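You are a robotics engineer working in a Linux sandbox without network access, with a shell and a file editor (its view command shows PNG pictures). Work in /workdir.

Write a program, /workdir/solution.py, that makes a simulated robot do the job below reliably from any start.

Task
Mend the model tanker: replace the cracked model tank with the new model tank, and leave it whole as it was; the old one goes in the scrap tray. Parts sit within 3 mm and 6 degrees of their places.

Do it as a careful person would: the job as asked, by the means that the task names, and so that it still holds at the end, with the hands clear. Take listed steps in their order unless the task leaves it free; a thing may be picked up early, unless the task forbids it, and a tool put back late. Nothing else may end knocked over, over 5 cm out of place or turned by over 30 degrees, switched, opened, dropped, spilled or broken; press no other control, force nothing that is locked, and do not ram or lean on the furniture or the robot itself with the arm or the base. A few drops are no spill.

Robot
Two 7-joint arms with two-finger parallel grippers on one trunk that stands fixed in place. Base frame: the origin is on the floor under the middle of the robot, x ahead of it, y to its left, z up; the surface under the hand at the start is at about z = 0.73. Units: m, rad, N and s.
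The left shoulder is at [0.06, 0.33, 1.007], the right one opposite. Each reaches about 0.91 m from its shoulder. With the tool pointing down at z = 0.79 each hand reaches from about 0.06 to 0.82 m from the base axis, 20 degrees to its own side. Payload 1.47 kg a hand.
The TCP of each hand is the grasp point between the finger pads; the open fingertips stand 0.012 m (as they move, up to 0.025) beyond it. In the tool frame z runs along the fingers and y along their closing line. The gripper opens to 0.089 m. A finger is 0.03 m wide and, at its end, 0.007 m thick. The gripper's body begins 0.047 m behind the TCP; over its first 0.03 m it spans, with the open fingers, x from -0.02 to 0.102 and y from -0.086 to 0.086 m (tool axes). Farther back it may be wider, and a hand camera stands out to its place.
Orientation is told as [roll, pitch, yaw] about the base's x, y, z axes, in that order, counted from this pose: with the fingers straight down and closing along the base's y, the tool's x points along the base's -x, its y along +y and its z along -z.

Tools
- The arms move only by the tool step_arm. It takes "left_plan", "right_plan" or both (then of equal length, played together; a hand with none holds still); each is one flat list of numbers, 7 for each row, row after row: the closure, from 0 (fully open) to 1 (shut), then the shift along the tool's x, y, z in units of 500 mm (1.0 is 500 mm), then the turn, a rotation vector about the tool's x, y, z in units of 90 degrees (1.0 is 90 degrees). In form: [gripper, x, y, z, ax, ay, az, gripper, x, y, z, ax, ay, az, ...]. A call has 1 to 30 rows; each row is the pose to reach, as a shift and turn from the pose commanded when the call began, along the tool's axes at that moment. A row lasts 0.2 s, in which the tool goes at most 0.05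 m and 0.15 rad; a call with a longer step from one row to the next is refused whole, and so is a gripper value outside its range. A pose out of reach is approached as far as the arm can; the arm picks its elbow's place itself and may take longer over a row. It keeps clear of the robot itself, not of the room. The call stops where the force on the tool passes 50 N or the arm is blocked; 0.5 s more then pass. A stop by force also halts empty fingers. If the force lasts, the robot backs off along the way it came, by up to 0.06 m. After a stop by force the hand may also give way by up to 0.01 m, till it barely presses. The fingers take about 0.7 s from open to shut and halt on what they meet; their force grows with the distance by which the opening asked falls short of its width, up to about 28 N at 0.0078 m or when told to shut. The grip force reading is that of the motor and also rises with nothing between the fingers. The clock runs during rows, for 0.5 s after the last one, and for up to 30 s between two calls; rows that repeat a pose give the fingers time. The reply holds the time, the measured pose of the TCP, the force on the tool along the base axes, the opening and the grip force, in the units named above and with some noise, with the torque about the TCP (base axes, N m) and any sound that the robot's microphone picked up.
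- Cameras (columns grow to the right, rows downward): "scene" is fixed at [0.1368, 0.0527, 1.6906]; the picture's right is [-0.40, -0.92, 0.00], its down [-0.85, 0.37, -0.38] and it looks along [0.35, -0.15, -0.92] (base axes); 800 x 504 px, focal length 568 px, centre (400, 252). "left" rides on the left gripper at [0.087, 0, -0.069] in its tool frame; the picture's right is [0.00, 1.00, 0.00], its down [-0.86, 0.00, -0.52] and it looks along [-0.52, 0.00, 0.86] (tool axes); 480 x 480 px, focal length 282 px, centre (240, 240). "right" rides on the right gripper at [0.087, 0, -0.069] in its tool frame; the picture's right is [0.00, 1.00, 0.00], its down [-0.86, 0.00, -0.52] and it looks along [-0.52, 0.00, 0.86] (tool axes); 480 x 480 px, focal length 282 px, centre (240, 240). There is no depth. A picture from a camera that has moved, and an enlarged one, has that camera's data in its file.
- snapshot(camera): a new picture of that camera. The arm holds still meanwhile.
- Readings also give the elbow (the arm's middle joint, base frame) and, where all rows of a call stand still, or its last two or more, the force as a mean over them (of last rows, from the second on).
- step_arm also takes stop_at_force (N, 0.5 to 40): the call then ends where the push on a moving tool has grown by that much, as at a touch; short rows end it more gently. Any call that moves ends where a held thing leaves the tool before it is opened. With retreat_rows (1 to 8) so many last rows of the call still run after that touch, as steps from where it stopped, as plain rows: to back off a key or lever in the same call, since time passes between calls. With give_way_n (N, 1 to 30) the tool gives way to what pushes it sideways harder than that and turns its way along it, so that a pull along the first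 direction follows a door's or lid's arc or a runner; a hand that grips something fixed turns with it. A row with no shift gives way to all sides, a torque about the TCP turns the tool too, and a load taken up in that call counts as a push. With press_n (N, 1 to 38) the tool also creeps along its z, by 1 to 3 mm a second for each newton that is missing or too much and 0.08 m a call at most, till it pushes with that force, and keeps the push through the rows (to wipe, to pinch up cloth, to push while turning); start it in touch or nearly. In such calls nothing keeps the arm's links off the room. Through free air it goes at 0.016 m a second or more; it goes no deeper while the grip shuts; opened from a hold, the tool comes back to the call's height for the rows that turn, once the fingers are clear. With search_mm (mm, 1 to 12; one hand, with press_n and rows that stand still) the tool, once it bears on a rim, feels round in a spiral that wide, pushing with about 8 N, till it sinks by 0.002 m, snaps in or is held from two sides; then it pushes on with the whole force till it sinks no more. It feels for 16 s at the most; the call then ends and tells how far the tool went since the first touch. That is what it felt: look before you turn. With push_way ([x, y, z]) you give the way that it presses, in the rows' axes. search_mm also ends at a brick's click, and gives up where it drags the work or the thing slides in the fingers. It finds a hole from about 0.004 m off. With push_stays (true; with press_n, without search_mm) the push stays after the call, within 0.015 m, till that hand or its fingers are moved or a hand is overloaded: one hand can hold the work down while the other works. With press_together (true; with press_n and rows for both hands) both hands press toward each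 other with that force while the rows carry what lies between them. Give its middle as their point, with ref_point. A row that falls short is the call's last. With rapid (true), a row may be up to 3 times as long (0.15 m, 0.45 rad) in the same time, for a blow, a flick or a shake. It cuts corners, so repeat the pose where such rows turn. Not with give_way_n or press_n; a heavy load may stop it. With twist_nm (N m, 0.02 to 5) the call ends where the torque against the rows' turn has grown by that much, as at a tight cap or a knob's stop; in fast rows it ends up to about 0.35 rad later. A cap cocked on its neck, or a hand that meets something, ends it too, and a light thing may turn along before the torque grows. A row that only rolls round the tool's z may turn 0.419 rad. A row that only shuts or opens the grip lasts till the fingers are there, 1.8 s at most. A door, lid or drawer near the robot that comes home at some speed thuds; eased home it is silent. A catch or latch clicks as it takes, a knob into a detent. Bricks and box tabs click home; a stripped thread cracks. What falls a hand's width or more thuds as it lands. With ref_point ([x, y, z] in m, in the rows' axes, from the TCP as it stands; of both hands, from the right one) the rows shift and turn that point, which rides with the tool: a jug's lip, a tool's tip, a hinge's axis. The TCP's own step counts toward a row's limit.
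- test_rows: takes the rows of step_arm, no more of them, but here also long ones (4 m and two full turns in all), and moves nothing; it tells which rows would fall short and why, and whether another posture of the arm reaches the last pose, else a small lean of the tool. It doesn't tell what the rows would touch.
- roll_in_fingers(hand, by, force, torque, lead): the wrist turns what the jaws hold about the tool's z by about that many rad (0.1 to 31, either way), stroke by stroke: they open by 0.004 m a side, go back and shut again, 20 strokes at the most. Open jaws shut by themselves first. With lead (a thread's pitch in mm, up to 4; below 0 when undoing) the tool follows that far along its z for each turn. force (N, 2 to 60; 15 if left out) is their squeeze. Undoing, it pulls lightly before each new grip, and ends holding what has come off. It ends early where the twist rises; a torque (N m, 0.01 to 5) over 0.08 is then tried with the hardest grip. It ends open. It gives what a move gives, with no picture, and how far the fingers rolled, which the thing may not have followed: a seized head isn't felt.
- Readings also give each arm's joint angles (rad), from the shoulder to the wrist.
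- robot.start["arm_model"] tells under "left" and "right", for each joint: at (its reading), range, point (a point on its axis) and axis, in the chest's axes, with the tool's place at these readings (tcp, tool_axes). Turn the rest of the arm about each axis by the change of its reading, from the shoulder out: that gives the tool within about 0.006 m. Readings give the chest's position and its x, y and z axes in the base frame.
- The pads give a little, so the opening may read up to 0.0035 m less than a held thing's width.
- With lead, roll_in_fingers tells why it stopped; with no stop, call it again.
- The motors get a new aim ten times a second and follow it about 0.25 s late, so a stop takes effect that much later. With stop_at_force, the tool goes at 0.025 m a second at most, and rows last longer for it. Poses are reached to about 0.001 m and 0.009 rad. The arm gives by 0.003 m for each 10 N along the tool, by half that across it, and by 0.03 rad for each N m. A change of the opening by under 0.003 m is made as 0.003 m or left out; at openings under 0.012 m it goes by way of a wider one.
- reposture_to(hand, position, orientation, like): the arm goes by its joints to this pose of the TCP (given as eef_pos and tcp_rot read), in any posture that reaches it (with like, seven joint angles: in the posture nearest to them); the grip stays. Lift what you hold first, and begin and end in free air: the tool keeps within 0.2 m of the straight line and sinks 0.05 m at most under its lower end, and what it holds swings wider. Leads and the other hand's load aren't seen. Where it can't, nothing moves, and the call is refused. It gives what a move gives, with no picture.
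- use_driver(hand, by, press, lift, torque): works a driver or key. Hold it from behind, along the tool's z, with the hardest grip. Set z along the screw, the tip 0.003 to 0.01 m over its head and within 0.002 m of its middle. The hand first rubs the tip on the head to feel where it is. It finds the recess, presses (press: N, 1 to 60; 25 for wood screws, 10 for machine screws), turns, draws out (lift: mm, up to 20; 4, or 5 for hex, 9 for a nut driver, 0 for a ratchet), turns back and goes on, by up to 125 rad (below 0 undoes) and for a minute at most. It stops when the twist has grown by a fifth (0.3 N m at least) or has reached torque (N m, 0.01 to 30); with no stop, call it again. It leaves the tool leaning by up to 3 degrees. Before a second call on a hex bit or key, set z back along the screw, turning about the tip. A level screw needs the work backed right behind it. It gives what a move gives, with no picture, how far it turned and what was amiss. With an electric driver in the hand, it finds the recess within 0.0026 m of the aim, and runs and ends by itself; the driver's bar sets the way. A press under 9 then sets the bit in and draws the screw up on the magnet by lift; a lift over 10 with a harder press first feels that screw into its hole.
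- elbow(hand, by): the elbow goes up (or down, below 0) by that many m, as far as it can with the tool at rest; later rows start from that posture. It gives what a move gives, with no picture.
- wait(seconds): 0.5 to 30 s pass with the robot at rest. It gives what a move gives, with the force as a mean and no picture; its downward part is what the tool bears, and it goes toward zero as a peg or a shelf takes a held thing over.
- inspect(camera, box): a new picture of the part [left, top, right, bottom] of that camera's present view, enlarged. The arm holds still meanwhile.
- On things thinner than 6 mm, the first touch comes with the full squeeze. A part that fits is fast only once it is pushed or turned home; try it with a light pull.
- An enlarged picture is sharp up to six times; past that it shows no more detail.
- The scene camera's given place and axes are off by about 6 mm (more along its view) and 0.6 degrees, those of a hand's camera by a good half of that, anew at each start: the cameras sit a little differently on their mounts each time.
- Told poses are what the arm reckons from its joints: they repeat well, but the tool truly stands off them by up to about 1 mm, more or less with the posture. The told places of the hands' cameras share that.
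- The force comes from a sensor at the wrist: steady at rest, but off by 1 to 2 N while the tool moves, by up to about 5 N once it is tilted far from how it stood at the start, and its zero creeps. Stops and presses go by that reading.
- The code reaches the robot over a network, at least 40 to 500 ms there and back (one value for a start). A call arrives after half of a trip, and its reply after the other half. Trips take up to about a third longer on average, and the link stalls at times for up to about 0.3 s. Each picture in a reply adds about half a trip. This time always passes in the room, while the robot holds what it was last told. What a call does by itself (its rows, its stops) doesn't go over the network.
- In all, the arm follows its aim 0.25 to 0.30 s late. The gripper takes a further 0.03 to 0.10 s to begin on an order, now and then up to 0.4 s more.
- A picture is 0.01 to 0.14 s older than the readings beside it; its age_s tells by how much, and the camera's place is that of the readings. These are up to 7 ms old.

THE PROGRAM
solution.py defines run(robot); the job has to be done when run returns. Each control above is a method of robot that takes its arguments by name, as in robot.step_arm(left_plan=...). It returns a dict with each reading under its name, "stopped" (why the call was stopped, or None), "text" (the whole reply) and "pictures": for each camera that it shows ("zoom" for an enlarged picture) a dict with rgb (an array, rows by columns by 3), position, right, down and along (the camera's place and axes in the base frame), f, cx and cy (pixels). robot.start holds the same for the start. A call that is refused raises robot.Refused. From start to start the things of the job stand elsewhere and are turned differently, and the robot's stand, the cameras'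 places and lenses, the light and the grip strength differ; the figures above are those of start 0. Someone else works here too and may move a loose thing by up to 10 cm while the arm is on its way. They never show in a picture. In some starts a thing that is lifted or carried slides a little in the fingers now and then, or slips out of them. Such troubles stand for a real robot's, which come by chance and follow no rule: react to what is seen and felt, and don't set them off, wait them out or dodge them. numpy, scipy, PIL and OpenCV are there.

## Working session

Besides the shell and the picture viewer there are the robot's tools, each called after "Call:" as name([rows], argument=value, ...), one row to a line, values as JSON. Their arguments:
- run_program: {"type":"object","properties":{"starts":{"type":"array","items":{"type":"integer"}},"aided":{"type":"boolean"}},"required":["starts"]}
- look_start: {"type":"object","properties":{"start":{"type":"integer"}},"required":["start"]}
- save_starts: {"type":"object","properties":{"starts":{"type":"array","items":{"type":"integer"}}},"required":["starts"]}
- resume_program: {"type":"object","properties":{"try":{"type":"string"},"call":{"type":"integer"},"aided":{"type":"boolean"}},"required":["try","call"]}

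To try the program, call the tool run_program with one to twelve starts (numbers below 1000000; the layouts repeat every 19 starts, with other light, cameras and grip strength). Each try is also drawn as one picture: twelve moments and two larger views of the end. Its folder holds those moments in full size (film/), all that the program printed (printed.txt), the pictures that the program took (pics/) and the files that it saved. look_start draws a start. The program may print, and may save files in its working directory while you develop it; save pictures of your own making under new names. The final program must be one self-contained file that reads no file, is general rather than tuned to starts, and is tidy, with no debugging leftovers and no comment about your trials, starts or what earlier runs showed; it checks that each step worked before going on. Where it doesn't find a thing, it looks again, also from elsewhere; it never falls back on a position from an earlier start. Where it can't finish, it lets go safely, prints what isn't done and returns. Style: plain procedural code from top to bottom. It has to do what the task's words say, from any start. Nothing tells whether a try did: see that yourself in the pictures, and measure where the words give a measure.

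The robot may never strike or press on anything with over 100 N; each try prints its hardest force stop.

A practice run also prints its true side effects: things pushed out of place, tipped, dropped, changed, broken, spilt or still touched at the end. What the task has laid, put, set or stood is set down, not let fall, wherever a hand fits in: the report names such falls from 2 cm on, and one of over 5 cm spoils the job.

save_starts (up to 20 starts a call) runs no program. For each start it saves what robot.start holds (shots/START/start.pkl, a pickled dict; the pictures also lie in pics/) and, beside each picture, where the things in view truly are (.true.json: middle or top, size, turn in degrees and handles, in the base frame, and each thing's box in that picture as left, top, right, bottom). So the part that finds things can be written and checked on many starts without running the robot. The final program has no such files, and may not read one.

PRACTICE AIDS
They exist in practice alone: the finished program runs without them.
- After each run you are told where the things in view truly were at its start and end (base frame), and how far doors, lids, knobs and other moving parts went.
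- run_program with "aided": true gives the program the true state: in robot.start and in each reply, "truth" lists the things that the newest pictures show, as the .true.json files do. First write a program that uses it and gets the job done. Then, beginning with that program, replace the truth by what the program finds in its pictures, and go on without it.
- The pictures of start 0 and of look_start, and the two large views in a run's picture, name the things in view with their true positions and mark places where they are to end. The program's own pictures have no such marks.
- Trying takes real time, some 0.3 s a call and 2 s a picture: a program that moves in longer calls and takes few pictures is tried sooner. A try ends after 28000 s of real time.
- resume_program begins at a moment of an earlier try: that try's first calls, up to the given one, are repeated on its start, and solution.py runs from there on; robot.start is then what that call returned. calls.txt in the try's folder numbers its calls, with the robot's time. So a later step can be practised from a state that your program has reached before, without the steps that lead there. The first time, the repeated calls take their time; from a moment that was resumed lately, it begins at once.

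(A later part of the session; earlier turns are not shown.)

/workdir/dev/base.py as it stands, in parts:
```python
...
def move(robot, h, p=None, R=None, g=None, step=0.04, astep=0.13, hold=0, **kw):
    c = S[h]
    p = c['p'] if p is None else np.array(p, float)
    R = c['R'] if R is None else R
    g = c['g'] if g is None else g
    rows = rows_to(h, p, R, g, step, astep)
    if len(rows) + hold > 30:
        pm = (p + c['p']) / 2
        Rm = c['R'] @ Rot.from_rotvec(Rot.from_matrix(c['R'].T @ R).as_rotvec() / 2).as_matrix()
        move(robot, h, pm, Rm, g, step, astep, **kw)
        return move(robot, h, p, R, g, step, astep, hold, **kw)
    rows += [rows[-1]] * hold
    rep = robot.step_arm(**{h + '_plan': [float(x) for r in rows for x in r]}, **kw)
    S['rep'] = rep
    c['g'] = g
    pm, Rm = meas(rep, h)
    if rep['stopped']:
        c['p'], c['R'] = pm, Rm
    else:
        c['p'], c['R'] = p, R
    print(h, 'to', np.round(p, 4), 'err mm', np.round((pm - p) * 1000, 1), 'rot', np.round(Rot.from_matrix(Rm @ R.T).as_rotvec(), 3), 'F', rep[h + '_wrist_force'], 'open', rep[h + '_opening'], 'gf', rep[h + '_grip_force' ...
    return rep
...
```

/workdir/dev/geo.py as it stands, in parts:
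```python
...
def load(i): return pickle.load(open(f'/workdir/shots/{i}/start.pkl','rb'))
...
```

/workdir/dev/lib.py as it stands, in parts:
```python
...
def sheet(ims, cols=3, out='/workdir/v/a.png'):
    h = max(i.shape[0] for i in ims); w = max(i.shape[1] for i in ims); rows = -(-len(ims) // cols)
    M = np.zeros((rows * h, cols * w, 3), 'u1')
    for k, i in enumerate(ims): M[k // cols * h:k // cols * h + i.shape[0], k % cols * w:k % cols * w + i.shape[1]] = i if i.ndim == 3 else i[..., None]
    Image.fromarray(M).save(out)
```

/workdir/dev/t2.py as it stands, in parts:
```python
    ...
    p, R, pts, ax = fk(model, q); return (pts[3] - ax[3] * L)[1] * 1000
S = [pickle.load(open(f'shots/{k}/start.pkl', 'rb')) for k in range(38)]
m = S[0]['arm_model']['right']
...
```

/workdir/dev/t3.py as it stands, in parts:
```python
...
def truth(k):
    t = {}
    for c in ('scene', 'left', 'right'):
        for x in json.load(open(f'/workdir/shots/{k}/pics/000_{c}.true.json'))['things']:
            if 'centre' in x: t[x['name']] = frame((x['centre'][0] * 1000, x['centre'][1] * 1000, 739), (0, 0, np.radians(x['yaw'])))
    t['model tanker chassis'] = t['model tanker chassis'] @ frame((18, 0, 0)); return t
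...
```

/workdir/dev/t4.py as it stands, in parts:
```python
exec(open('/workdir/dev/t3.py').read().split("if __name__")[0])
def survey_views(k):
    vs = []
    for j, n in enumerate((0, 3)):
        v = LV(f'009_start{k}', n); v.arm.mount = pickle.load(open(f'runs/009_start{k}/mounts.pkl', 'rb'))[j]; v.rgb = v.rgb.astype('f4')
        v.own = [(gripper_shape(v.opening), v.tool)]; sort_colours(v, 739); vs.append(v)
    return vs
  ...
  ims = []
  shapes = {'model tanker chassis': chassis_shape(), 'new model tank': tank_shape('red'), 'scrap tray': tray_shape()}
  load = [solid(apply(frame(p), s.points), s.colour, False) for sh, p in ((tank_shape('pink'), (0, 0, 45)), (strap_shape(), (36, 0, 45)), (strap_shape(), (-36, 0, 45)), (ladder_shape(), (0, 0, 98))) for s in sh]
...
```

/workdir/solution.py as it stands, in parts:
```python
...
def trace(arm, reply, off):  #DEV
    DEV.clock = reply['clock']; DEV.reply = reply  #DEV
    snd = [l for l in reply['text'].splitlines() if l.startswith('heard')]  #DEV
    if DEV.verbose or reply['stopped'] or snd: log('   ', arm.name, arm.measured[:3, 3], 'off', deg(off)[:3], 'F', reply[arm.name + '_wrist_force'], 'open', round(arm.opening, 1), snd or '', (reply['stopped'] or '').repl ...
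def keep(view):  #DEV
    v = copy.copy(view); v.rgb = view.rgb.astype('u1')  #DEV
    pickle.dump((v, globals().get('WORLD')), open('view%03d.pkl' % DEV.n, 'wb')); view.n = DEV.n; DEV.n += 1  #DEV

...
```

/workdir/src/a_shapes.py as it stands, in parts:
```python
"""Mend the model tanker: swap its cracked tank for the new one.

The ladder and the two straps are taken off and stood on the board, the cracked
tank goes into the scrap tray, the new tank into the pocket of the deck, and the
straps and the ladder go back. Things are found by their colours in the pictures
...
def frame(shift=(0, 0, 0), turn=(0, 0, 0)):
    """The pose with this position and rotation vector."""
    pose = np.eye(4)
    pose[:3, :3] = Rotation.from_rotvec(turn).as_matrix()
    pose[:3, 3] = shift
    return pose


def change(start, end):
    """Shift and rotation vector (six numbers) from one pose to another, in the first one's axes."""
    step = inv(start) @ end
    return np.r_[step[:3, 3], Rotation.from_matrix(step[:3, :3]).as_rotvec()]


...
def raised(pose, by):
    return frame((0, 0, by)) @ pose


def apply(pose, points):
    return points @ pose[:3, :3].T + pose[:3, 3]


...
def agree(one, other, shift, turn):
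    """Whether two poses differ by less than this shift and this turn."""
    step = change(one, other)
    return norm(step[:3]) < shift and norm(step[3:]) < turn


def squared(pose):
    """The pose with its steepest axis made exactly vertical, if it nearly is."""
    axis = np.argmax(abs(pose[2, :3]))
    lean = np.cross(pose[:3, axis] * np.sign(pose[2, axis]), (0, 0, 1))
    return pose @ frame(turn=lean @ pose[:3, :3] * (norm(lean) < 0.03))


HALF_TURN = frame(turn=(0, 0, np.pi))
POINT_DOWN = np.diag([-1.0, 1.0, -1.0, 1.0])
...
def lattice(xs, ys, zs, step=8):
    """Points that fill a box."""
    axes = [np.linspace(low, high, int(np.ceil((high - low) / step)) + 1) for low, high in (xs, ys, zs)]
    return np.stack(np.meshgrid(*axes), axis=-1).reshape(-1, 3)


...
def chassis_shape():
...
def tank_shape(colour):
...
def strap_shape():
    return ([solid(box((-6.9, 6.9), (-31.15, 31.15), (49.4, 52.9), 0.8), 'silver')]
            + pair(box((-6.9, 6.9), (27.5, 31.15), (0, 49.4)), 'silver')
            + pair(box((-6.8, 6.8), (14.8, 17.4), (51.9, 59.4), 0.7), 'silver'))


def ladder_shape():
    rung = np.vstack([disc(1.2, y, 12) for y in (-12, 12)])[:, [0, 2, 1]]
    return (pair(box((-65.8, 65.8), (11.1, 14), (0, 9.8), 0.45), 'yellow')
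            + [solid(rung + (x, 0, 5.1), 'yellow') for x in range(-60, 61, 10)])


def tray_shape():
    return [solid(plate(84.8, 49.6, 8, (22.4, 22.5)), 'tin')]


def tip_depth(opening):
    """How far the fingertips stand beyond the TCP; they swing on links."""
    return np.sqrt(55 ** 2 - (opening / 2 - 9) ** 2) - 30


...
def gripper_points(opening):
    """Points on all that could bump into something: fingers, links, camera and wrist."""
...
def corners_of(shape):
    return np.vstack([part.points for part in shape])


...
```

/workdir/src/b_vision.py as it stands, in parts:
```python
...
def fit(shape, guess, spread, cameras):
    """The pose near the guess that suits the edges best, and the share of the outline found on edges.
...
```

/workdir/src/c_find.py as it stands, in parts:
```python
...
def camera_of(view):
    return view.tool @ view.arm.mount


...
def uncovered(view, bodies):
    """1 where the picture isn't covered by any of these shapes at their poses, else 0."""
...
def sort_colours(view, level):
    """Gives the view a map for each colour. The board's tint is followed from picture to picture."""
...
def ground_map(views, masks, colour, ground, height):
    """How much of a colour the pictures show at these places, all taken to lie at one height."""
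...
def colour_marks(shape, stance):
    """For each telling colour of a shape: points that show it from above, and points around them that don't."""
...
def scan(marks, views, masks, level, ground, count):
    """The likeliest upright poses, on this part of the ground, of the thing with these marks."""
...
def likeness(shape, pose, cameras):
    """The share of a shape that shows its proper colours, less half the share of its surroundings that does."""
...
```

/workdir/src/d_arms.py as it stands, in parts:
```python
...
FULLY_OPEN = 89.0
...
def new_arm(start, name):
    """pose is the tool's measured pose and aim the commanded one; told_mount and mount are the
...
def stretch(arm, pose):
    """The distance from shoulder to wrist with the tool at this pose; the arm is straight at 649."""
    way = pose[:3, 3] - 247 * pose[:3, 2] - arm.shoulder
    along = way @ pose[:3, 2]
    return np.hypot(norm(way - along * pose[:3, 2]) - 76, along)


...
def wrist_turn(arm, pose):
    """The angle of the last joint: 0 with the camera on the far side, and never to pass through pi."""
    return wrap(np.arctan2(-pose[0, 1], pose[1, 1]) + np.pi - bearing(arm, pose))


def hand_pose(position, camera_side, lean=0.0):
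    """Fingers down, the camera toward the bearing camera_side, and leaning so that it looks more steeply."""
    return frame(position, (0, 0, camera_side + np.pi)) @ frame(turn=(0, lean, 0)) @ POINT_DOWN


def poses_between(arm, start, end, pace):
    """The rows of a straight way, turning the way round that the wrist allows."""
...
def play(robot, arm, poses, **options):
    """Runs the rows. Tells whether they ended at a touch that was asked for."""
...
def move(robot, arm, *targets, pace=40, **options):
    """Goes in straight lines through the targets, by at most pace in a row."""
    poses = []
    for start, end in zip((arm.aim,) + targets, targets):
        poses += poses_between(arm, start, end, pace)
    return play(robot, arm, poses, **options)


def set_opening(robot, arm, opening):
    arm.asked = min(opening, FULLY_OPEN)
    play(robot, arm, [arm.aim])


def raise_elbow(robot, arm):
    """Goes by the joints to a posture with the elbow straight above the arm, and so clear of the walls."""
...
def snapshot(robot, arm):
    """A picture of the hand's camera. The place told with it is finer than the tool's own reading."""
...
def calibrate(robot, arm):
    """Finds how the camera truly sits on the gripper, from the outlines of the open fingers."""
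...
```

```bash
cd /workdir; cat > src/e_things.py <<'E'


# ---------------------------------------------------------------------------
# Knowing where the things are
# ---------------------------------------------------------------------------

def new_thing(name, shape, on=None, pose=None, **details):
    """pose is counted from what the thing is on: the chassis, the tray, an arm or, if None, the floor."""
    corners = corners_of(shape)
    return Record(name=name, shape=shape, on=on, pose=pose, found=on is not None, placed=False,
                  marks=colour_marks(shape, np.eye(4)), bulk=lattice(*zip(corners.min(0), corners.max(0))), **details)


def new_job(robot):
    """Of a part: width is measured between the fingers, grip is the height of their pads' middle and
    lowest that of their tips; peg is the corner that enters its seat first, at the slant (roll, pitch)."""
    chassis = new_thing('chassis', chassis_shape())
    tray = new_thing('scrap tray', tray_shape())
    tank = dict(width=54.1, grip=30, lowest=19.5, peg=(50.1, 15), slant=(0.1, 0.05))
    strap = dict(width=62.3, grip=40, lowest=20, peg=(6.9, 0), slant=(0, 0.2))
    old = new_thing('cracked tank', tank_shape('pink'), chassis, frame((0, 0, 45)),
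                    home=tray, seat=frame((0, 0, 4)), **tank)
    new = new_thing('new tank', tank_shape('red'), home=chassis, seat=old.pose, **tank)
    straps = [new_thing(name, strap_shape(), chassis, seat, home=chassis, seat=seat, **strap)
              for name, seat in (('front strap', frame((-36, 0, 45))), ('rear strap', frame((36, 0, 45))))]
    ladder = new_thing('ladder', ladder_shape(), chassis, frame((0, 0, 98)), home=chassis, seat=frame((0, 0, 98)),
                       width=28, grip=5, lowest=2, peg=(0, 0), slant=(0, 0))
    parts = [old, new, *straps, ladder]
    return Record(robot=robot, arms=[new_arm(robot.start, name) for name in ('left', 'right')],
                  chassis=chassis, tray=tray, straps=straps, parts=parts, things=[chassis, tray] + parts,
                  level=735.0, board=None, free=None, surveys=0)


def where(thing):
    return thing.pose if thing.on is None else where(thing.on) @ thing.pose


def put_on(thing, carrier, pose):
    thing.on, thing.pose = carrier, pose if carrier is None else inv(where(carrier)) @ pose


def held(job, thing):
    return any(arm.holds is thing for arm in job.arms)


def bodies(job, but=None):
    """Shapes and poses of all that stands in a known place, but for one thing and what is on it."""
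    return [(thing.shape, where(thing)) for thing in job.things
            if thing.found and (thing.on is None or thing.on is not but and thing.on.pose is not None)
            and thing is not but and not held(job, thing)]


def cells_of(points):
    cells = np.rint((points[..., :2] - GROUND[0, 0]) / CELL).astype(int)
    return tuple(np.moveaxis(np.clip(cells, 0, np.array(GROUND.shape[:2]) - 1), -1, 0))


def ground_near(points, margin):
    (top, bottom), (left, right) = cells_of(np.array([points.min(0) - margin, points.max(0) + margin]))
    return GROUND[top:bottom + 1, left:right + 1]


def judge(job, thing, guess, spread, views):
    """How well the thing fits the pictures near this guess, from 0 to 1, and its pose there."""
    others = bodies(job, thing) + [(part.shape, guess @ part.pose) for part in job.parts if part.on is thing]
    cameras = [(view, camera_of(view), view.own + others) for view in views]
    pose, support = fit(thing.shape, guess, spread, cameras)
    like = likeness(thing.shape, pose, cameras)
    log('   judge', thing.name, '%.2f %.2f' % (support, like), 'at', short(pose), 'moved', deg(change(guess, pose)))  #DEV
    return support * like, pose


def candidates(job, thing, views, ground):
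    """Poses on the board at which the pictures show the thing's colours."""
    masks = [uncovered(view, view.own + bodies(job, thing)) for view in views]
    poses = scan(thing.marks, views, masks, job.level, ground, 4)
    if thing.pose is not None and thing is not job.chassis:
        poses = [pose if pose[:3, 0] @ where(thing)[:3, 0] > 0 else pose @ HALF_TURN for pose in poses]
    return [pose for pose in poses if job.board[cells_of(pose[:3, 3])]]


def locate(job, thing, views, anywhere=False):
    """Measures the thing where it is believed to be, or else looks for it nearby. Tells whether it is seen."""
    trials = []
    if thing.pose is not None:
        trials.append((*judge(job, thing, squared(where(thing)), (2, 2, 1.5, 0.003, 0.003, 0.02), views), thing.on))
    if not trials or trials[0][0] < 0.6:
        ground = ground_near(GROUND[job.board], 0) if anywhere else ground_near(where(thing)[None, :2, 3], 230)
        for guess in candidates(job, thing, views, ground):
            score, pose = judge(job, thing, guess, (4, 4, 3, 0.003, 0.003, 0.04), views)
            trials.append((score - 0.03, pose, None))
    score, pose, carrier = max(trials, key=lambda trial: trial[0], default=(0, None, None))
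    thing.found = score > 0.25
    if thing.found:
        put_on(thing, carrier, pose)
        thing.placed = thing.placed and carrier is not None
    log('locate', thing.name, '%.2f' % score, short(pose), versus(thing, pose))  #DEV
    return thing.found


def measure_hold(view):
    """Measures how the held part sits in the fingers; it may have slid."""
    thing = view.arm.holds
    cameras = [(view, camera_of(view), view.own[:1])]
    fits = [fit(thing.shape, view.tool @ thing.pose, (slide, 0.2, slide, 0.003, 0.015 * slide, 0.003), cameras)
            for slide in (1, 3, 8)]
    pose, support = fits[np.argmax([support for _, support in fits] - 0.04 * np.arange(3))]
    log('hold', thing.name, [round(float(s), 2) for _, s in fits], deg(change(thing.pose, inv(view.tool) @ pose)))  #DEV
    thing.pose = inv(view.tool) @ pose
    view.own[1] = (thing.shape, pose)


def look(job, arm):
    view = snapshot(job.robot, arm)
    sort_colours(view, job.level)
    if arm.holds:
        measure_hold(view)
    return view


def map_board(job, views):
    """Notes which cells of the ground belong to the board, and on which of them nothing stands."""
    masks = [uncovered(view, view.own + bodies(job)) for view in views]
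    job.free = ground_map(views, masks, 'board', GROUND, job.level) > 0.5
    patches = cv2.morphologyEx(job.free.astype(np.uint8), cv2.MORPH_OPEN, np.ones((7, 7), np.uint8))
    count, labels, stats, _ = cv2.connectedComponentsWithStats(patches)
    if count < 2:
        raise RuntimeError('the board is not to be seen')
    large = np.flatnonzero(stats[1:, cv2.CC_STAT_AREA] > stats[1:, cv2.CC_STAT_AREA].max() / 5) + 1
    hull = cv2.convexHull(cv2.findNonZero(np.isin(labels, large).astype(np.uint8)))
    job.board = cv2.fillConvexPoly(np.zeros_like(patches), hull, 1) > 0
    job.free &= job.board
E
cat > src/f_plan.py <<'E'


# ---------------------------------------------------------------------------
# Choosing the hand, the grasp and the place
# ---------------------------------------------------------------------------

HOVER = 60
FINGER_ROOM = 18
REST = {'left': hand_pose((330, 400, 1057), 0), 'right': hand_pose((500, -310, 1060), -0.8)}


def relief(job, but=None):
    """The height of what stands on each cell of the ground. The leaflet leans behind the board."""
    heights = np.full(GROUND.shape[:2], job.level, np.float32)
    if job.board is not None:
        beyond = np.arange(len(heights))[:, None] - (len(heights) - np.argmax(job.board[::-1], axis=0))
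        heights += np.clip((beyond * CELL - 35) * 3, 0, 260)
    for shape, pose in bodies(job) if but is None else [b for b in bodies(job) if b[0] is not but.shape]:
        for part in shape:
            corners = apply(pose, part.points)
            hull = cv2.convexHull(np.c_[cells_of(corners)[::-1]].astype(np.int32))
            heights = np.maximum(heights, cv2.fillConvexPoly(np.zeros_like(heights), hull, corners[:, 2].max()))
    return heights


def clearance(tool, points, heights):
    points = apply(tool, points)
    return (points[:, 2] - heights[cells_of(points)]).min()


def grasps(thing):
    """Tool poses in a part's own frame: across its width, from either end and at several tilts."""
    tips = np.array([(x, 0, tip_depth(thing.width)) for x in (-16.5, 16.5)])
    tools = [flip @ frame((0, 0, thing.grip), (0, tilt, 0)) @ POINT_DOWN @ frame((0, 0, 11 - tips[0, 2]))
             for flip in (np.eye(4), HALF_TURN) for tilt in np.arange(-3, 4) * 0.2]
    return [raised(tool, max(thing.lowest - apply(tool, tips)[:, 2].min(), 0)) for tool in tools]


def effort(arm, tool, points, heights):
    """How awkward it is for the arm to work at this pose, with the other one at rest; inf if it can't."""
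    reach = stretch(arm, raised(tool, HOVER))
    gap = min(abs(tool[1, 3] - rest[1, 3]) for name, rest in REST.items() if name != arm.name)
    if not 300 < reach < 638 or gap < 200 or arm.side * tool[1, 3] < -200 or abs(wrist_turn(arm, tool)) > 2.6:
        return np.inf
    if clearance(tool, points, heights) < 0.5:
        return np.inf
    return (max(reach - 590, 370 - reach, 0) / 30) ** 2 + (1 - tool[2, 2] ** 2) * 12


def homes(thing):
    """The poses in which a part is at home; they are alike end for end."""
    return [where(thing.home) @ thing.seat @ flip for flip in (np.eye(4), HALF_TURN)]


def finger_zone(thing, margin):
    return lattice((-17, 17), (-thing.width / 2 - margin, thing.width / 2 + margin), (0, 0), CELL)


def free_spots(job, thing):
    """Poses in which a part could stand on the board, each with a cost for the lack of room around it."""
    free = job.free & (relief(job, thing) < job.level + 1)
    for other in job.parts:
        if other is not thing and other.found and other.on is None:
            free[cells_of(apply(other.pose, finger_zone(other, 35)))] = False
    room = cv2.distanceTransform(free.astype(np.uint8), cv2.DIST_L2, 3) * CELL
    footprint = np.vstack([thing.bulk[thing.bulk[:, 2] == 0], finger_zone(thing, 12)])
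    heading = np.arctan2(*where(job.chassis)[1::-1, 0])
    spots = []
    for place in GROUND[::6, ::6][room[::6, ::6] > 24]:
        for yaw in heading + np.arange(8) * np.pi / 4:
            spot = frame((*place, job.level), (0, 0, yaw))
            least = room[cells_of(apply(spot, footprint))].min()
            if least >= 8:
                spots.append((spot, 40 / min(least, 50)))
    return spots


def plan(job, thing, go_home):
    """The arm, the grasp and the goal of a part's next move, and what the goal lies on.

    A part that is to go home goes by way of the board if no single grasp takes it there.
    """
    heights, points = relief(job, thing), gripper_points(thing.width + FINGER_ROOM)
    every = [(arm, grasp) for arm in job.arms for grasp in grasps(thing)]

    def efforts(ways, pose, so_far):
        return np.array([cost + effort(arm, pose @ grasp, points, heights) if cost < np.inf else cost
                         for (arm, grasp), cost in zip(ways, so_far)])

    if held(job, thing):
        ways, taking = [(thing.on, inv(thing.pose))], [0]
    else:
        ways, taking = every, efforts(every, where(thing), [0.4 * arm.resting for arm, _ in every])
    options = []
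    if go_home:
        for goal, extra in zip(homes(thing), (0, 1 if thing.name == 'ladder' or thing in job.straps else 0)):
            costs = efforts(ways, goal, taking)
            options.append((costs.min() + extra, *ways[costs.argmin()], goal, thing.home))
    if min([option[0] for option in options], default=np.inf) > (10 if not held(job, thing) else 1000):
        onward = np.min([efforts(every, goal, np.zeros(len(every))) + extra
                         for goal, extra in zip(homes(thing), (0, 1))], axis=0)
        for spot, crowding in free_spots(job, thing):
            costs = efforts(ways, spot, taking)
            if costs.min() < np.inf:
                extra = 5 + crowding + norm(spot[:2, 3] - where(thing)[:2, 3]) / 300
                options.append((costs.min() + min(efforts(every, spot, onward).min(), 100) + extra,
                                *ways[costs.argmin()], spot, None))
    cost, *best = min(options, key=lambda option: option[0], default=[np.inf])
    if cost == np.inf:
        raise RuntimeError(f'no hand can move the {thing.name}')
    log('plan', thing.name, '%.1f' % cost, best[0].name, 'tilt %.2f' % np.arccos(min(1, -best[1][2, 2])), 'cam', np.sign(best[1][0, 0]), 'to', short(best[2]), best[3] and best[3].name, 'stretch', [round(stretch(best[0], raised(p @ best[1], HOVER))) for p in (where(thing), best[2])])  #DEV
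    return best
E
cat > src/g_hands.py <<'E'


# ---------------------------------------------------------------------------
# Moving about and looking
# ---------------------------------------------------------------------------

def travel(job, arm, target):
    """Goes to the target, rising first as far as is needed to pass over everything."""
    heights = cv2.dilate(relief(job), np.ones((5, 5), np.uint8))
    points = gripper_points(arm.opening)
    if arm.holds:
        points = np.vstack([points, apply(arm.holds.pose, arm.holds.bulk)])
    way = [arm.aim] + poses_between(arm, arm.aim, target, 8)
    lacks = [(12 - clearance(pose, points, heights), pose[2, 3]) for pose in way]
    level = max([height + lack for lack, height in lacks if lack > 0], default=0)
    corners = [raised(pose, level - pose[2, 3]) for pose in (arm.aim, target) if pose[2, 3] < level]
    move(job.robot, arm, *corners, target, pace=30 if arm.holds else 45)


def rest(job, arm):
    if not arm.resting:
        travel(job, arm, REST[arm.name])
        arm.resting = True


def survey(job):
    """Looks over the whole board with both cameras, each time from another place, and finds all things on it."""
    ahead, height = ((560, 1080), (500, 1040), (600, 1010))[job.surveys % 3]
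    job.surveys += 1
    for arm in sorted(job.arms, key=lambda arm: arm.resting):
        if arm.mount is None:
            raise_elbow(job.robot, arm)
        travel(job, arm, hand_pose((ahead, 230 * arm.side, height), -arm.side * np.pi / 2, 0.54))
        if arm.mount is None:
            calibrate(job.robot, arm)
    views = [look(job, arm) for arm in job.arms]
    map_board(job, views)
    for thing in job.things:
        if thing.on is None and locate(job, thing, views, anywhere=True) and thing is job.chassis:
            job.level = thing.pose[2, 3]
    map_board(job, views)
    dump_map(job)  #DEV
    missing = [thing.name for thing in job.things if not thing.found]
    if missing:
        raise RuntimeError('not found: ' + ', '.join(missing))


def find(job, arm, thing):
    """Measures a thing, and what it is on, from where the hand is, or else from higher up."""
    for _ in range(2):
        views = [look(job, arm)]
        if all(locate(job, each, views) for each in (thing.on, thing) if each):
            return
        above = raised(arm.aim, 70)
        while stretch(arm, above) > 630:
            above[:2, 3] += (arm.shoulder[:2] - above[:2, 3]) / 50
        move(job.robot, arm, raised(arm.aim, 20), above)
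    raise RuntimeError(f'the {thing.name} is not where it was')


# ---------------------------------------------------------------------------
# Handling the parts
# ---------------------------------------------------------------------------

RIM = 6.0
SIDE_STEPS = [(0, 0), (0, 0.6), (0, -0.6), (1, 1.1), (-1, -1.1), (-1.5, 0.3), (1.5, -0.3)]


def pick_up(job, thing, go_home):
    """Takes a part in the grasp that suits its next move, and lifts it clear."""
    robot = job.robot
    arm, grasp, _, _ = plan(job, thing, go_home)
    for _ in range(5):
        for other in job.arms:
            if other is not arm:
                rest(job, other)
        believed = where(thing)
        arm.asked = thing.width + FINGER_ROOM
        travel(job, arm, raised(believed @ grasp, HOVER))
        start = arm.aim
        find(job, arm, thing)
        if agree(believed, where(thing), 5, 0.08) and agree(start, arm.aim, 10, 0.1):
            break
        arm, grasp, _, _ = plan(job, thing, go_home)
    else:
        raise RuntimeError(f'the {thing.name} does not keep its place')
    tool = where(thing) @ grasp
    move(robot, arm, raised(tool, HOVER - 15))
    if move(robot, arm, tool, pace=5, stop_at_force=4) and arm.pose[2, 3] > tool[2, 3] + 3:
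        raise RuntimeError(f'the fingers met something above the {thing.name}')
    set_opening(robot, arm, 0)
    if abs(arm.opening - thing.width) > 4:
        set_opening(robot, arm, thing.width + FINGER_ROOM)
        raise RuntimeError(f'the fingers did not close on the {thing.name}')
    put_on(thing, arm, where(thing))
    thing.pose = frame((0, -apply(thing.pose, np.array([0, 0, thing.grip]))[1], 0)) @ thing.pose
    arm.holds, arm.heard, thing.placed = thing, '', False
    move(robot, arm, raised(arm.aim, 9), pace=1.5)
    move(robot, arm, raised(tool, HOVER), pace=12)
    look(job, arm)


def let_go(job, arm, carrier):
    """Opens the fingers and draws them up."""
    thing, arm.holds = arm.holds, None
    put_on(thing, carrier, where(thing))
    set_opening(job.robot, arm, thing.width + FINGER_ROOM)
    move(job.robot, arm, raised(arm.aim, HOVER), pace=20)


def stand(job, arm, goal):
    """Lowers the held part until it stands at the goal."""
    tool = goal @ inv(arm.holds.pose)
    touched = move(job.robot, arm, raised(tool, HOVER - 10), raised(tool, 5), pace=5, stop_at_force=3)
    touched = touched or move(job.robot, arm, raised(tool, -6), pace=1.2, stop_at_force=2.5)
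    log('stand', touched, 'dz %.1f' % (arm.pose[2, 3] - tool[2, 3]))  #DEV
    if not touched or arm.pose[2, 3] > tool[2, 3] + 4:
        raise RuntimeError(f'the {arm.holds.name} found no firm place to stand')


def enter(job, arm, seat, side_step):
    """Leads the held part into its seat on the chassis. Tells whether it went in.

    Its foot goes in aslant, a corner first and well inside the rim; that corner then
    moves up against the rim, which lines the two up, and the part comes upright.
    """
    robot, thing = job.robot, arm.holds

    def tool(signs, out, height, roll, pitch):
        corner = np.r_[np.multiply(thing.peg, signs), 0]
        shift = corner + np.sign(corner) * out + (*side_step, height)
        turn = (-signs[1] * thing.slant[0] * roll, signs[0] * thing.slant[1] * pitch, 0)
        return where(job.chassis) @ seat @ frame(shift, turn) @ frame(-corner) @ inv(thing.pose)

    def height(signs):
        return apply(inv(where(job.chassis) @ seat) @ where(thing), np.r_[np.multiply(thing.peg, signs), 0])[2]

    heights, points = relief(job), gripper_points(thing.width + FINGER_ROOM)
    signs = min(itertools.product((-1, 1), repeat=2),
                key=lambda signs: effort(arm, tool(signs, 0, RIM, 1, 1), points, heights))
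    move(robot, arm, tool(signs, -2, RIM + 4, 1, 1), pace=4)
    find(job, arm, job.chassis)
    move(robot, arm, tool(signs, -2, RIM + 2, 1, 1), pace=2)
    move(robot, arm, tool(signs, -2, RIM - 2.3, 1, 1), pace=1, stop_at_force=2.5)
    depth = height(signs)
    log('enter', signs, side_step, 'depth %.1f' % depth, 'at', deg(change(tool(signs, -2, RIM - 2.3, 1, 1) @ thing.pose, where(thing))), force(arm))  #DEV
    move(robot, arm, tool(signs, 1.5, depth, 1, 1), pace=1)
    log('   side', force(arm))  #DEV
    move(robot, arm, tool(signs, 1.5, depth - 0.3, 0, 1), tool(signs, 1.2, depth - 0.6, 0, 0), pace=2)
    log('   upright', force(arm))  #DEV
    move(robot, arm, tool(signs, 0.8, -3, 0, 0), pace=1, stop_at_force=4)
    log('   down %.1f' % height((0, 0)), force(arm))  #DEV
    return height((0, 0)) < 2.8


def fit_in(job, arm, goal):
    """Puts the held part into its seat on the chassis, feeling for it from side to side."""
    seat = inv(where(job.chassis)) @ goal
    for side_step in SIDE_STEPS:
        above = where(job.chassis) @ frame((*side_step, RIM + 5)) @ seat @ inv(arm.holds.pose)
        if arm.aim[2, 3] > above[2, 3] + 10:
            move(job.robot, arm, raised(above, arm.aim[2, 3] - above[2, 3] - 4))
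            if move(job.robot, arm, above, pace=5, stop_at_force=6):
                raise RuntimeError(f'the {arm.holds.name} met something above its seat')
        if enter(job, arm, seat, side_step):
            return
        move(job.robot, arm, raised(arm.aim, 6), pace=2)
    raise RuntimeError(f'the {arm.holds.name} does not go into its seat')


def press_home(job, arm, strap):
    """Presses on a strap with the shut fingertips, ever harder, until it snaps in."""
    robot = job.robot
    set_opening(robot, arm, 0)
    tip = apply(arm.aim, np.array([-14.5 * np.clip(arm.aim[2, 0] / 0.06, -1, 1), 0, tip_depth(0)]))
    tool = frame(apply(where(strap), np.array([0, 0, 52.9])) - tip) @ arm.aim
    move(robot, arm, raised(tool, 12))
    touched = move(robot, arm, raised(tool, -6), pace=1.5, stop_at_force=3)
    log('press touch', touched, 'dz %.1f' % (arm.pose[2, 3] - tool[2, 3]), force(arm))  #DEV
    for push in (14, 22, 30, 38):
        if not touched or 'snap' in arm.heard:
            break
        play(robot, arm, [arm.aim] * 5, press_n=push, push_way=(-arm.aim[2, :3]).tolist())
        log('   press', push, deg(change(tool, arm.pose)), force(arm))  #DEV
    move(robot, arm, raised(tool, 8), pace=3)
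    arm.asked = FULLY_OPEN
    move(robot, arm, raised(tool, HOVER - 20), pace=8)


def set_down(job, thing, go_home):
    """Carries the held part to its goal, puts it there and looks whether it is where it should be."""
    arm = thing.on
    _, _, goal, carrier = plan(job, thing, go_home)
    for _ in range(5):
        travel(job, arm, raised(goal, HOVER) @ inv(thing.pose))
        if carrier is None:
            look(job, arm)
            break
        believed = where(carrier)
        find(job, arm, carrier)
        goal = where(carrier) @ inv(believed) @ goal
        if agree(raised(goal, HOVER), where(thing), 8, 0.1):
            break
        _, _, goal, carrier = plan(job, thing, go_home)
    else:
        raise RuntimeError(f'the {carrier.name} does not keep its place')
    if carrier is job.chassis:
        fit_in(job, arm, goal)
    else:
        stand(job, arm, goal)
    let_go(job, arm, carrier)
    if carrier is job.chassis and thing in job.straps:
        press_home(job, arm, thing)
    find(job, arm, thing)
    if thing.on is job.chassis:
        thing.placed = (any(agree(home, where(thing), 2.5, 0.06) for home in homes(thing))
                        and ('snap' in arm.heard or thing not in job.straps))
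    else:
        thing.placed = thing.on is thing.home
    log('placed' if thing.placed else 'parked', thing.name, carrier and deg(min((change(h, where(thing)) for h in homes(thing)), key=norm)))  #DEV
E
cat > src/h_run.py <<'E'


# ---------------------------------------------------------------------------
# The job
# ---------------------------------------------------------------------------

def next_move(job):
    """The part to move next and whether it is to go home or aside; None when all are in place.

    The parts go home in their order, and before each, whatever is above it on the chassis comes off.
    """
    for index, part in enumerate(job.parts):
        if not part.placed:
            for arm in job.arms:
                if arm.holds:
                    return arm.holds, arm.holds is part
            above = [other for other in job.parts[index + 1:] if other.on is job.chassis
                     and not (other in job.straps and part in job.straps)]
            return (above[-1], False) if above else (part, True)
    return None


def run(robot):
    job = new_job(robot)
    start_log(job)  #DEV
    troubles = 0
    while troubles < 8 and next_move(job):
        try:
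            if not all(thing.found for thing in job.things):
                survey(job)
            part, go_home = next_move(job)
            log('====', part.name, go_home)  #DEV
            if not held(job, part):
                pick_up(job, part, go_home)
            set_down(job, part, go_home)
        except (RuntimeError, robot.Refused) as trouble:
            print('Trouble:', trouble)
            log('TROUBLE', trouble)  #DEV
            troubles += 1
    for arm in job.arms:
        rest(job, arm)
    missing = [part.name for part in job.parts if not part.placed]
    print('Not in place: ' + ', '.join(missing) if missing else 'The tanker is mended.')
    log('END')  #DEV
E
cat > src/z_dev.py <<'E'


import pickle, copy  #DEV
np.set_printoptions(precision=2, suppress=True, linewidth=220)  #DEV
DEV = Record(n=0, clock=0, verbose=True, job=None, file=None, calls=0, truth={}, reply=None)  #DEV
def deg(v): return np.r_[v[:3], np.degrees(v[3:])]  #DEV
def short(p): return None if p is None else np.round(np.r_[p[:3, 3], np.degrees(np.arctan2(p[1, 0], p[0, 0])), np.degrees(np.arccos(np.clip(p[2, 2], -1, 1)))], 1)  #DEV
def force(arm): return 'F %s' % DEV.reply[arm.name + '_wrist_force']  #DEV
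def log(*a): print('%6.1f' % DEV.clock, *a, file=DEV.file, flush=True)  #DEV
class Spy:  #DEV
    def __init__(s, r): s.r = r; s.Refused = r.Refused; s.start = r.start  #DEV
    def __getattr__(s, n):  #DEV
        def call(**k):  #DEV
            rep = getattr(s.r, n)(**k); DEV.calls += 1  #DEV
            t = rep.get('truth')  #DEV
            if t: DEV.truth = t['things'] if isinstance(t, dict) else t  #DEV
            return rep  #DEV
        return call  #DEV
def start_log(job): DEV.job = job; DEV.file = open('log.txt', 'w'); job.robot = Spy(job.robot)  #DEV
def versus(thing, pose):  #DEV
    key = {'chassis': 'chassis', 'scrap tray': 'scrap tray', 'cracked tank': 'cracked', 'new tank': 'new model', 'ladder': 'ladder'}.get(thing.name, 'strap')  #DEV
    c = [(np.array(t['centre']) * 1000, t['yaw'], t['tilt']) for t in DEV.truth if key in t['name'] and 'centre' in t]  #DEV
    if not c or pose is None: return ''  #DEV
    p = corners_of(thing.shape); m = apply(pose, (p.min(0) + p.max(0)) / 2); c = min(c, key=lambda c: norm(c[0] - m))  #DEV
    return 'ERR %s yaw %.1f tilt %s' % (np.round(m - c[0], 1), (short(pose)[3] - c[1] + 90) % 180 - 90, c[2])  #DEV
def trace(arm, reply):  #DEV
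    DEV.clock = reply['clock']; DEV.reply = reply  #DEV
    snd = [l for l in reply['text'].splitlines() if l.startswith('heard')]  #DEV
    log('      c%d' % DEV.calls, arm.name, np.round(arm.pose[:3, 3], 1), 'off', np.round(arm.pose[:3, 3] - arm.aim[:3, 3], 1), 'F', reply[arm.name + '_wrist_force'], 'open', round(arm.opening, 1), 'elb', reply[arm.name + '_elbow'][1], snd or '', (reply['stopped'] or '').replace('the force on the tool changed by as much as was asked', 'touch').split('; the commanded')[0][:200])  #DEV
def keep(view):  #DEV
    v = copy.copy(view); v.rgb = view.rgb.astype('u1'); j = copy.copy(DEV.job)  #DEV
    if j: j.robot = None  #DEV
    pickle.dump((v, j), open('view%03d.pkl' % DEV.n, 'wb')); log('view', DEV.n, 'c%d' % DEV.calls); DEV.n += 1  #DEV
def dump_map(job): cv2.imwrite('map%d.png' % job.surveys, (job.free * 150 + job.board * 80).astype('u1')[::-1, ::-1])  #DEV
E
cat > dev/t5.py <<'E'
exec(open('/workdir/dev/t4.py').read().split("if __name__")[0])
import io
ims = []
DEV.file = open('/tmp/log.txt', 'w')
for k in range(12):
    st = pickle.load(open(f'shots/{k}/start.pkl', 'rb')); t0 = time.time()
    job = new_job(Record(start=st)); views = survey_views(k); t1 = time.time()
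    DEV.truth = [x for c in ('scene', 'left', 'right') for x in json.load(open(f'/workdir/shots/{k}/pics/000_{c}.true.json'))['things']]
    map_board(job, views)
    for thing in job.things:
        if thing.on is None and locate(job, thing, views, anywhere=True) and thing is job.chassis: job.level = thing.pose[2, 3]
    map_board(job, views); t2 = time.time()
    im = np.dstack([job.free * 120 + job.board * 60] * 3).astype('u1')
    for _ in range(14):
        if not next_move(job): break
        part, home = next_move(job)
        try: arm, grasp, goal, carrier = plan(job, part, home)
        except RuntimeError as e: log('FAIL', e); break
        put_on(part, carrier, goal); part.placed = carrier is not None
        for a in job.arms: a.resting = a is not arm
        if carrier is None: im[cells_of(apply(goal, part.bulk))] = (255, 255, 0) if part.name == 'ladder' else (0, 255, 255) if 'strap' in part.name else (255, 0, 255)
        if part is job.parts[0] and part.placed: im[..., 0] = np.maximum(im[..., 0], np.clip((relief(job) - job.level) * 2.5, 0, 255))
    log('----', k, '%.1f %.1f %.1f' % (t1 - t0, t2 - t1, time.time() - t2)); ims.append(cv2.resize(im[::-1, ::-1], None, fx=1.5, fy=1.5))
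sheet(ims, 3)
E
python dev/t5.py; grep -v judge /tmp/log.txt | cut -c1-150 | head -150
```

```text
Traceback (most recent call last):
  File "/workdir/dev/t5.py", line 1, in <module>
    exec(open('/workdir/dev/t4.py').read().split("if __name__")[0])
    ~~~~^^^^^^^^^^^^^^^^^^^^^^^^^^^^^^^^^^^^^^^^^^^^^^^^^^^^^^^^^^^
  File "<string>", line 1
    exec(open('/workdir/dev/t3.py').read().split("
                                                 ^
SyntaxError: unterminated string literal (detected at line 1)
grep: /tmp/log.txt: No such file or directory
```

```bash
cd /workdir; python - <<'E'
t3=open('dev/t3.py').read().split("if __name__")[0].split('\n',1)[1]
t4=open('dev/t4.py').read().split('\n',1)[1].split("if __name__")[0]
open('dev/lib.py','a').write(t3+t4)
s=open('dev/t5.py').read().split('\n',1)[1]
open('dev/t5.py','w').write("exec(open('/workdir/dev/lib.py').read())\n"+s)
E
python dev/t5.py; grep -v judge /tmp/log.txt | cut -c8-150 | head -100
```

```text
locate chassis 0.43 [419.8   0.1 737.  -87.1   0.1] ERR [-1.1 -1.8 -1.6] yaw -0.1 tilt 0
locate scrap tray 0.89 [ 485.  -276.8  734.    88.9    0. ] ERR [-1.   1.2  5.4] yaw -0.1 tilt 0
locate new tank 0.90 [498.3 227.  736.2 145.    0. ] ERR [-0.7  0.  -2.1] yaw 0.0 tilt 0
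plan ladder 6.3 left tilt 0.00 cam -1.0 to [560.   -2.  737.  -87.1   0. ] None stretch [442, 528]
plan rear strap 6.9 left tilt 0.00 cam -1.0 to [560.  118.  737.  -87.1   0. ] None stretch [457, 475]
plan front strap 7.3 right tilt 0.00 cam -1.0 to [ 560.  -122.   737.   -87.1    0. ] None stretch [456, 473]
plan cracked tank 0.1 right tilt 0.00 cam -1.0 to [ 485.  -276.8  738.    88.9    0. ] scrap tray stretch [431, 361]
plan new tank 0.4 left tilt 0.00 cam -1.0 to [419.8   0.2 782.  -87.1   0.1] chassis stretch [382, 430]
plan front strap 0.4 right tilt 0.00 cam -1.0 to [418.   36.2 782.  -87.1   0.1] chassis stretch [473, 456]
plan rear strap 0.1 right tilt 0.00 cam -1.0 to [421.7 -35.7 782.1 -87.1   0.1] chassis stretch [602, 412]
plan ladder 0.0 right tilt 0.00 cam -1.0 to [419.9   0.3 835.  -87.1   0.1] chassis stretch [526, 443]
---- 0 0.2 1.5 1.3
locate chassis 0.38 [661.7 -70.  734.8 -91.4   0.1] ERR [ 2.2  4.  -3.8] yaw -0.4 tilt 0
locate scrap tray 0.84 [ 560.1 -326.6  733.6  -90.6    0. ] ERR [-1.9  1.4  5. ] yaw 0.4 tilt 0
locate new tank 0.89 [652.4 233.5 735.4  55.9   0. ] ERR [ 0.4 -1.5 -2.9] yaw -0.1 tilt 0
plan ladder 6.6 right tilt 0.00 cam -1.0 to [536.  -50.  734.8 -91.4   0. ] None stretch [601, 480]
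plan rear strap 6.6 right tilt 0.00 cam -1.0 to [512.   94.  734.8 -91.4   0. ] None stretch [580, 550]
plan front strap 7.7 right tilt 0.00 cam -1.0 to [ 512.  -170.   734.8  -91.4    0. ] None stretch [610, 412]
plan cracked tank 0.0 right tilt 0.00 cam -1.0 to [ 560.1 -326.6  737.6  -90.6    0. ] scrap tray stretch [592, 431]
plan new tank 3.2 left tilt 0.20 cam -1.0 to [661.7 -70.  779.8  88.6   0.1] chassis stretch [554, 631]
plan front strap 0.8 right tilt 0.00 cam -1.0 to [662.6 -34.  779.8 -91.4   0.1] chassis stretch [412, 610]
plan rear strap 0.0 right tilt 0.00 cam -1.0 to [ 660.8 -106.   779.9  -91.4    0.1] chassis stretch [550, 580]
plan ladder 0.1 right tilt 0.00 cam -1.0 to [661.8 -69.9 832.8 -91.4   0.1] chassis stretch [480, 601]
---- 1 0.1 1.4 1.7
locate chassis 0.55 [592.3  11.3 738.3 -91.    0.1] ERR [-0.3 -2.6 -0.3] yaw 0.0 tilt 0
locate scrap tray 0.76 [ 505.6 -237.9  736.    89.3    0. ] ERR [ 0.6 -7.9  7.5] yaw 0.3 tilt 0
locate new tank 0.89 [586.  314.8 737.8  75.    0. ] ERR [ 0.  -0.2 -0.5] yaw 0.0 tilt 0
plan ladder 6.3 left tilt 0.00 cam -1.0 to [464.   70.  738.3 -91.    0. ] None stretch [568, 410]
plan rear strap 6.5 left tilt 0.00 cam -1.0 to [440.  -74.  738.3 -91.    0. ] None stretch [579, 487]
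plan front strap 6.8 left tilt 0.00 cam -1.0 to [488.  238.  738.3  44.    0. ] None stretch [544, 372]
plan cracked tank 0.4 right tilt 0.00 cam -1.0 to [ 505.6 -237.9  740.    89.3    0. ] scrap tray stretch [571, 388]
plan new tank 0.4 left tilt 0.00 cam -1.0 to [592.4  11.4 783.3 -91.    0.1] chassis stretch [457, 559]
plan front strap 0.0 left tilt 0.00 cam -1.0 to [593.   47.4 783.2 -91.    0.1] chassis stretch [372, 544]
plan rear strap 0.0 left tilt 0.00 cam -1.0 to [591.8 -24.6 783.3 -91.    0.1] chassis stretch [487, 579]
plan ladder 0.0 left tilt 0.00 cam -1.0 to [592.4  11.5 836.3 -91.    0.1] chassis stretch [410, 568]
---- 2 0.1 1.7 1.9
locate chassis 0.47 [453.4  29.2 736.5 -99.8   0.1] ERR [-1.5 -1.  -2.1] yaw 0.2 tilt 0
locate scrap tray 0.62 [586.9 -45.1 733.4  97.1   0. ] ERR [ -1.1 -13.1   4.9] yaw 0.1 tilt 0
locate new tank 0.72 [ 598.9  155.7  738.9 -132.6    0. ] ERR [-1.1 -0.3  0.6] yaw 0.4 tilt 0
plan ladder 6.6 right tilt 0.00 cam -1.0 to [ 488.  -194.   736.5  170.2    0. ] None stretch [485, 378]
plan rear strap 7.2 left tilt 0.00 cam -1.0 to [512.  286.  736.5 170.2   0. ] None stretch [456, 388]
plan front strap 7.4 left tilt 0.00 cam -1.0 to [584.  286.  736.5 170.2   0. ] None stretch [424, 458]
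plan cracked tank 0.0 left tilt 0.00 cam -1.0 to [586.9 -45.1 737.4  97.1   0. ] scrap tray stretch [437, 576]
plan new tank 0.0 left tilt 0.00 cam -1.0 to [453.4  29.3 781.5 -99.8   0.1] chassis stretch [497, 437]
plan front strap 0.0 left tilt 0.00 cam -1.0 to [459.5  64.8 781.5 -99.8   0.1] chassis stretch [458, 424]
plan rear strap 0.0 left tilt 0.00 cam -1.0 to [447.3  -6.2 781.6 -99.8   0.1] chassis stretch [388, 456]
plan ladder 0.4 right tilt 0.00 cam -1.0 to [453.5  29.3 834.5 -99.8   0.1] chassis stretch [378, 485]
---- 3 0.1 1.6 1.6
locate chassis 0.53 [461.  -47.5 739.  -96.2   0. ] ERR [-0.  -1.6  0.4] yaw -0.2 tilt 0
locate scrap tray 0.95 [ 485.1 -316.1  742.4  -92.8    0. ] ERR [ 0.1 -0.1 13.9] yaw 0.2 tilt 0
locate new tank 0.86 [488.7 171.8 737.7 -19.8   0. ] ERR [-0.3 -0.2 -0.6] yaw 0.2 tilt 0
plan ladder 6.3 right tilt 0.00 cam -1.0 to [ 584.  -122.   739.   -96.2    0. ] None stretch [446, 492]
plan rear strap 6.6 right tilt 0.00 cam 1.0 to [608.   46.  739.   -6.2   0. ] None stretch [414, 595]
plan front strap 7.3 right tilt 0.00 cam 1.0 to [ 608.  -266.   739.    -6.2    0. ] None stretch [459, 484]
plan cracked tank 0.1 right tilt 0.00 cam -1.0 to [ 485.1 -316.1  746.4  -92.8    0. ] scrap tray stretch [433, 360]
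plan new tank 0.0 right tilt 0.00 cam -1.0 to [461.1 -47.5 784.  -96.2   0. ] chassis stretch [589, 433]
plan front strap 0.0 right tilt 0.00 cam 1.0 to [464.9 -11.7 784.  -96.2   0. ] chassis stretch [484, 459]
plan rear strap 0.0 right tilt 0.00 cam 1.0 to [457.2 -83.3 783.9 -96.2   0. ] chassis stretch [595, 414]
plan ladder 0.0 right tilt 0.00 cam -1.0 to [461.1 -47.5 837.  -96.2   0. ] chassis stretch [492, 446]
---- 4 0.1 1.5 0.9
locate chassis 0.56 [476.2 131.9 738.7 -92.    0. ] ERR [-0.1 -2.1  0.1] yaw 0.0 tilt 0
locate scrap tray 0.88 [ 535.9 -247.3  741.9   88.     0. ] ERR [ 0.9  1.7 13.3] yaw 0.0 tilt 0
locate new tank 0.62 [580.1 -38.6 741.7 -15.6   0. ] ERR [0.1 0.4 3.4] yaw 0.4 tilt 0
plan ladder 6.4 left tilt 0.00 cam -1.0 to [608.  142.  738.7 -92.    0. ] None stretch [418, 508]
plan rear strap 6.8 left tilt 0.00 cam -1.0 to [464.  -74.  738.7  43.    0. ] None stretch [422, 503]
plan front strap 6.7 left tilt 0.00 cam -1.0 to [512.  334.  738.7 -92.    0. ] None stretch [395, 386]
plan cracked tank 0.4 right tilt 0.00 cam -1.0 to [ 535.9 -247.3  745.9   88.     0. ] scrap tray stretch [560, 416]
plan new tank 0.0 right tilt 0.00 cam -1.0 to [476.2 132.  783.7 -92.    0. ] chassis stretch [527, 560]
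plan front strap 0.4 left tilt 0.00 cam -1.0 to [477.5 167.9 783.7 -92.    0. ] chassis stretch [386, 395]
plan rear strap 0.0 left tilt 0.00 cam -1.0 to [475.   96.  783.8 -92.    0. ] chassis stretch [503, 422]
plan ladder 0.0 left tilt 0.00 cam -1.0 to [476.3 132.  836.7 -92.    0. ] chassis stretch [508, 418]
---- 5 0.1 1.5 1.3
locate chassis 0.33 [ 687.6  -20.   737.1 -108.2    0.1] ERR [-0.8 -2.9 -1.5] yaw -0.2 tilt 0
locate scrap tray 0.89 [ 637.8 -253.   733.6   90.9    0. ] ERR [-0.2  0.   5.1] yaw -0.1 tilt 0
locate new tank 0.55 [722.3 214.2 738.3 -19.4   0. ] ERR [ 0.3 -1.8 -1. ] yaw -0.4 tilt 2
plan ladder 9.0 right tilt 0.20 cam -1.0 to [ 584.    94.   737.1 -108.2    0. ] None stretch [609, 558]
plan rear strap 7.8 right tilt 0.00 cam -1.0 to [560.  -50.  737.1 161.8   0. ] None stretch [614, 505]
plan front strap 11.9 right tilt 0.20 cam -1.0 to [ 752.  -194.   737.1  161.8    0. ] None stretch [626, 590]
plan cracked tank 1.1 right tilt 0.20 cam -1.0 to [ 637.8 -253.   737.6   90.9    0. ] scrap tray stretch [601, 521]
plan new tank 10.4 left tilt 0.60 cam 1.0 to [ 687.6  -20.   782.1 -108.2    0.1] chassis stretch [466, 635]
plan front strap 2.7 right tilt 0.20 cam -1.0 to [ 698.9   14.2  782.  -108.2    0.1] chassis stretch [590, 626]
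plan rear strap 0.6 right tilt 0.00 cam -1.0 to [ 676.4  -54.2  782.1 -108.2    0.1] chassis stretch [505, 614]
plan ladder 1.3 right tilt 0.20 cam -1.0 to [ 687.7  -19.9  835.1 -108.2    0.1] chassis stretch [558, 609]
---- 6 0.1 1.5 0.7
locate chassis 0.43 [670.8 -69.2 736.1 -90.9   0.1] ERR [ 0.1  1.8 -2.5] yaw 0.1 tilt 0
locate scrap tray 0.87 [ 640.1 -347.5  733.2  -87.5    0. ] ERR [-0.9  0.5  4.6] yaw 0.5 tilt 0
locate new tank 0.79 [699.5 191.5 735.  163.7   0. ] ERR [ 1.5 -2.5 -3.3] yaw -0.3 tilt 0
plan ladder 7.5 right tilt 0.00 cam -1.0 to [536.  -26.  736.1 -90.9   0. ] None stretch [609, 493]
plan rear strap 6.7 right tilt 0.00 cam 1.0 to [ 536.  -194.   736.1   -0.9    0. ] None stretch [589, 428]
plan front strap 8.4 right tilt 0.00 cam -1.0 to [536.  142.  736.1  -0.9   0. ] None stretch [617, 600]
plan cracked tank 0.1 right tilt 0.00 cam -1.0 to [ 640.1 -347.5  737.2  -87.5    0. ] scrap tray stretch [600, 510]
plan new tank 4.7 left tilt 0.40 cam -1.0 to [670.8 -69.2 781.1  89.1   0.1] chassis stretch [485, 614]
plan front strap 1.3 right tilt 0.00 cam -1.0 to [671.4 -33.2 781.1 -90.9   0.1] chassis stretch [600, 617]
plan rear strap 0.0 right tilt 0.00 cam 1.0 to [ 670.2 -105.2  781.1  -90.9    0.1] chassis stretch [428, 589]
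plan ladder 0.4 right tilt 0.00 cam -1.0 to [670.8 -69.3 834.1 -90.9   0.1] chassis stretch [493, 609]
---- 7 0.1 1.7 1.0
locate chassis 0.51 [ 520.9 -166.3  735.9 -102.5    0. ] ERR [-1.2  1.4 -2.7] yaw -0.5 tilt 0
locate scrap tray 0.88 [ 564.2 -403.6  732.9   92.9    0. ] ERR [ 1.2 -0.6  4.3] yaw -0.1 tilt 0
locate new tank 0.57 [576.7 123.9 737.9  31.6   0. ] ERR [-1.3 -1.1 -0.4] yaw -0.4 tilt 0
plan ladder 6.5 right tilt 0.00 cam -1.0 to [ 632.  -218.   735.9 -102.5    0. ] None stretch [443, 511]
```

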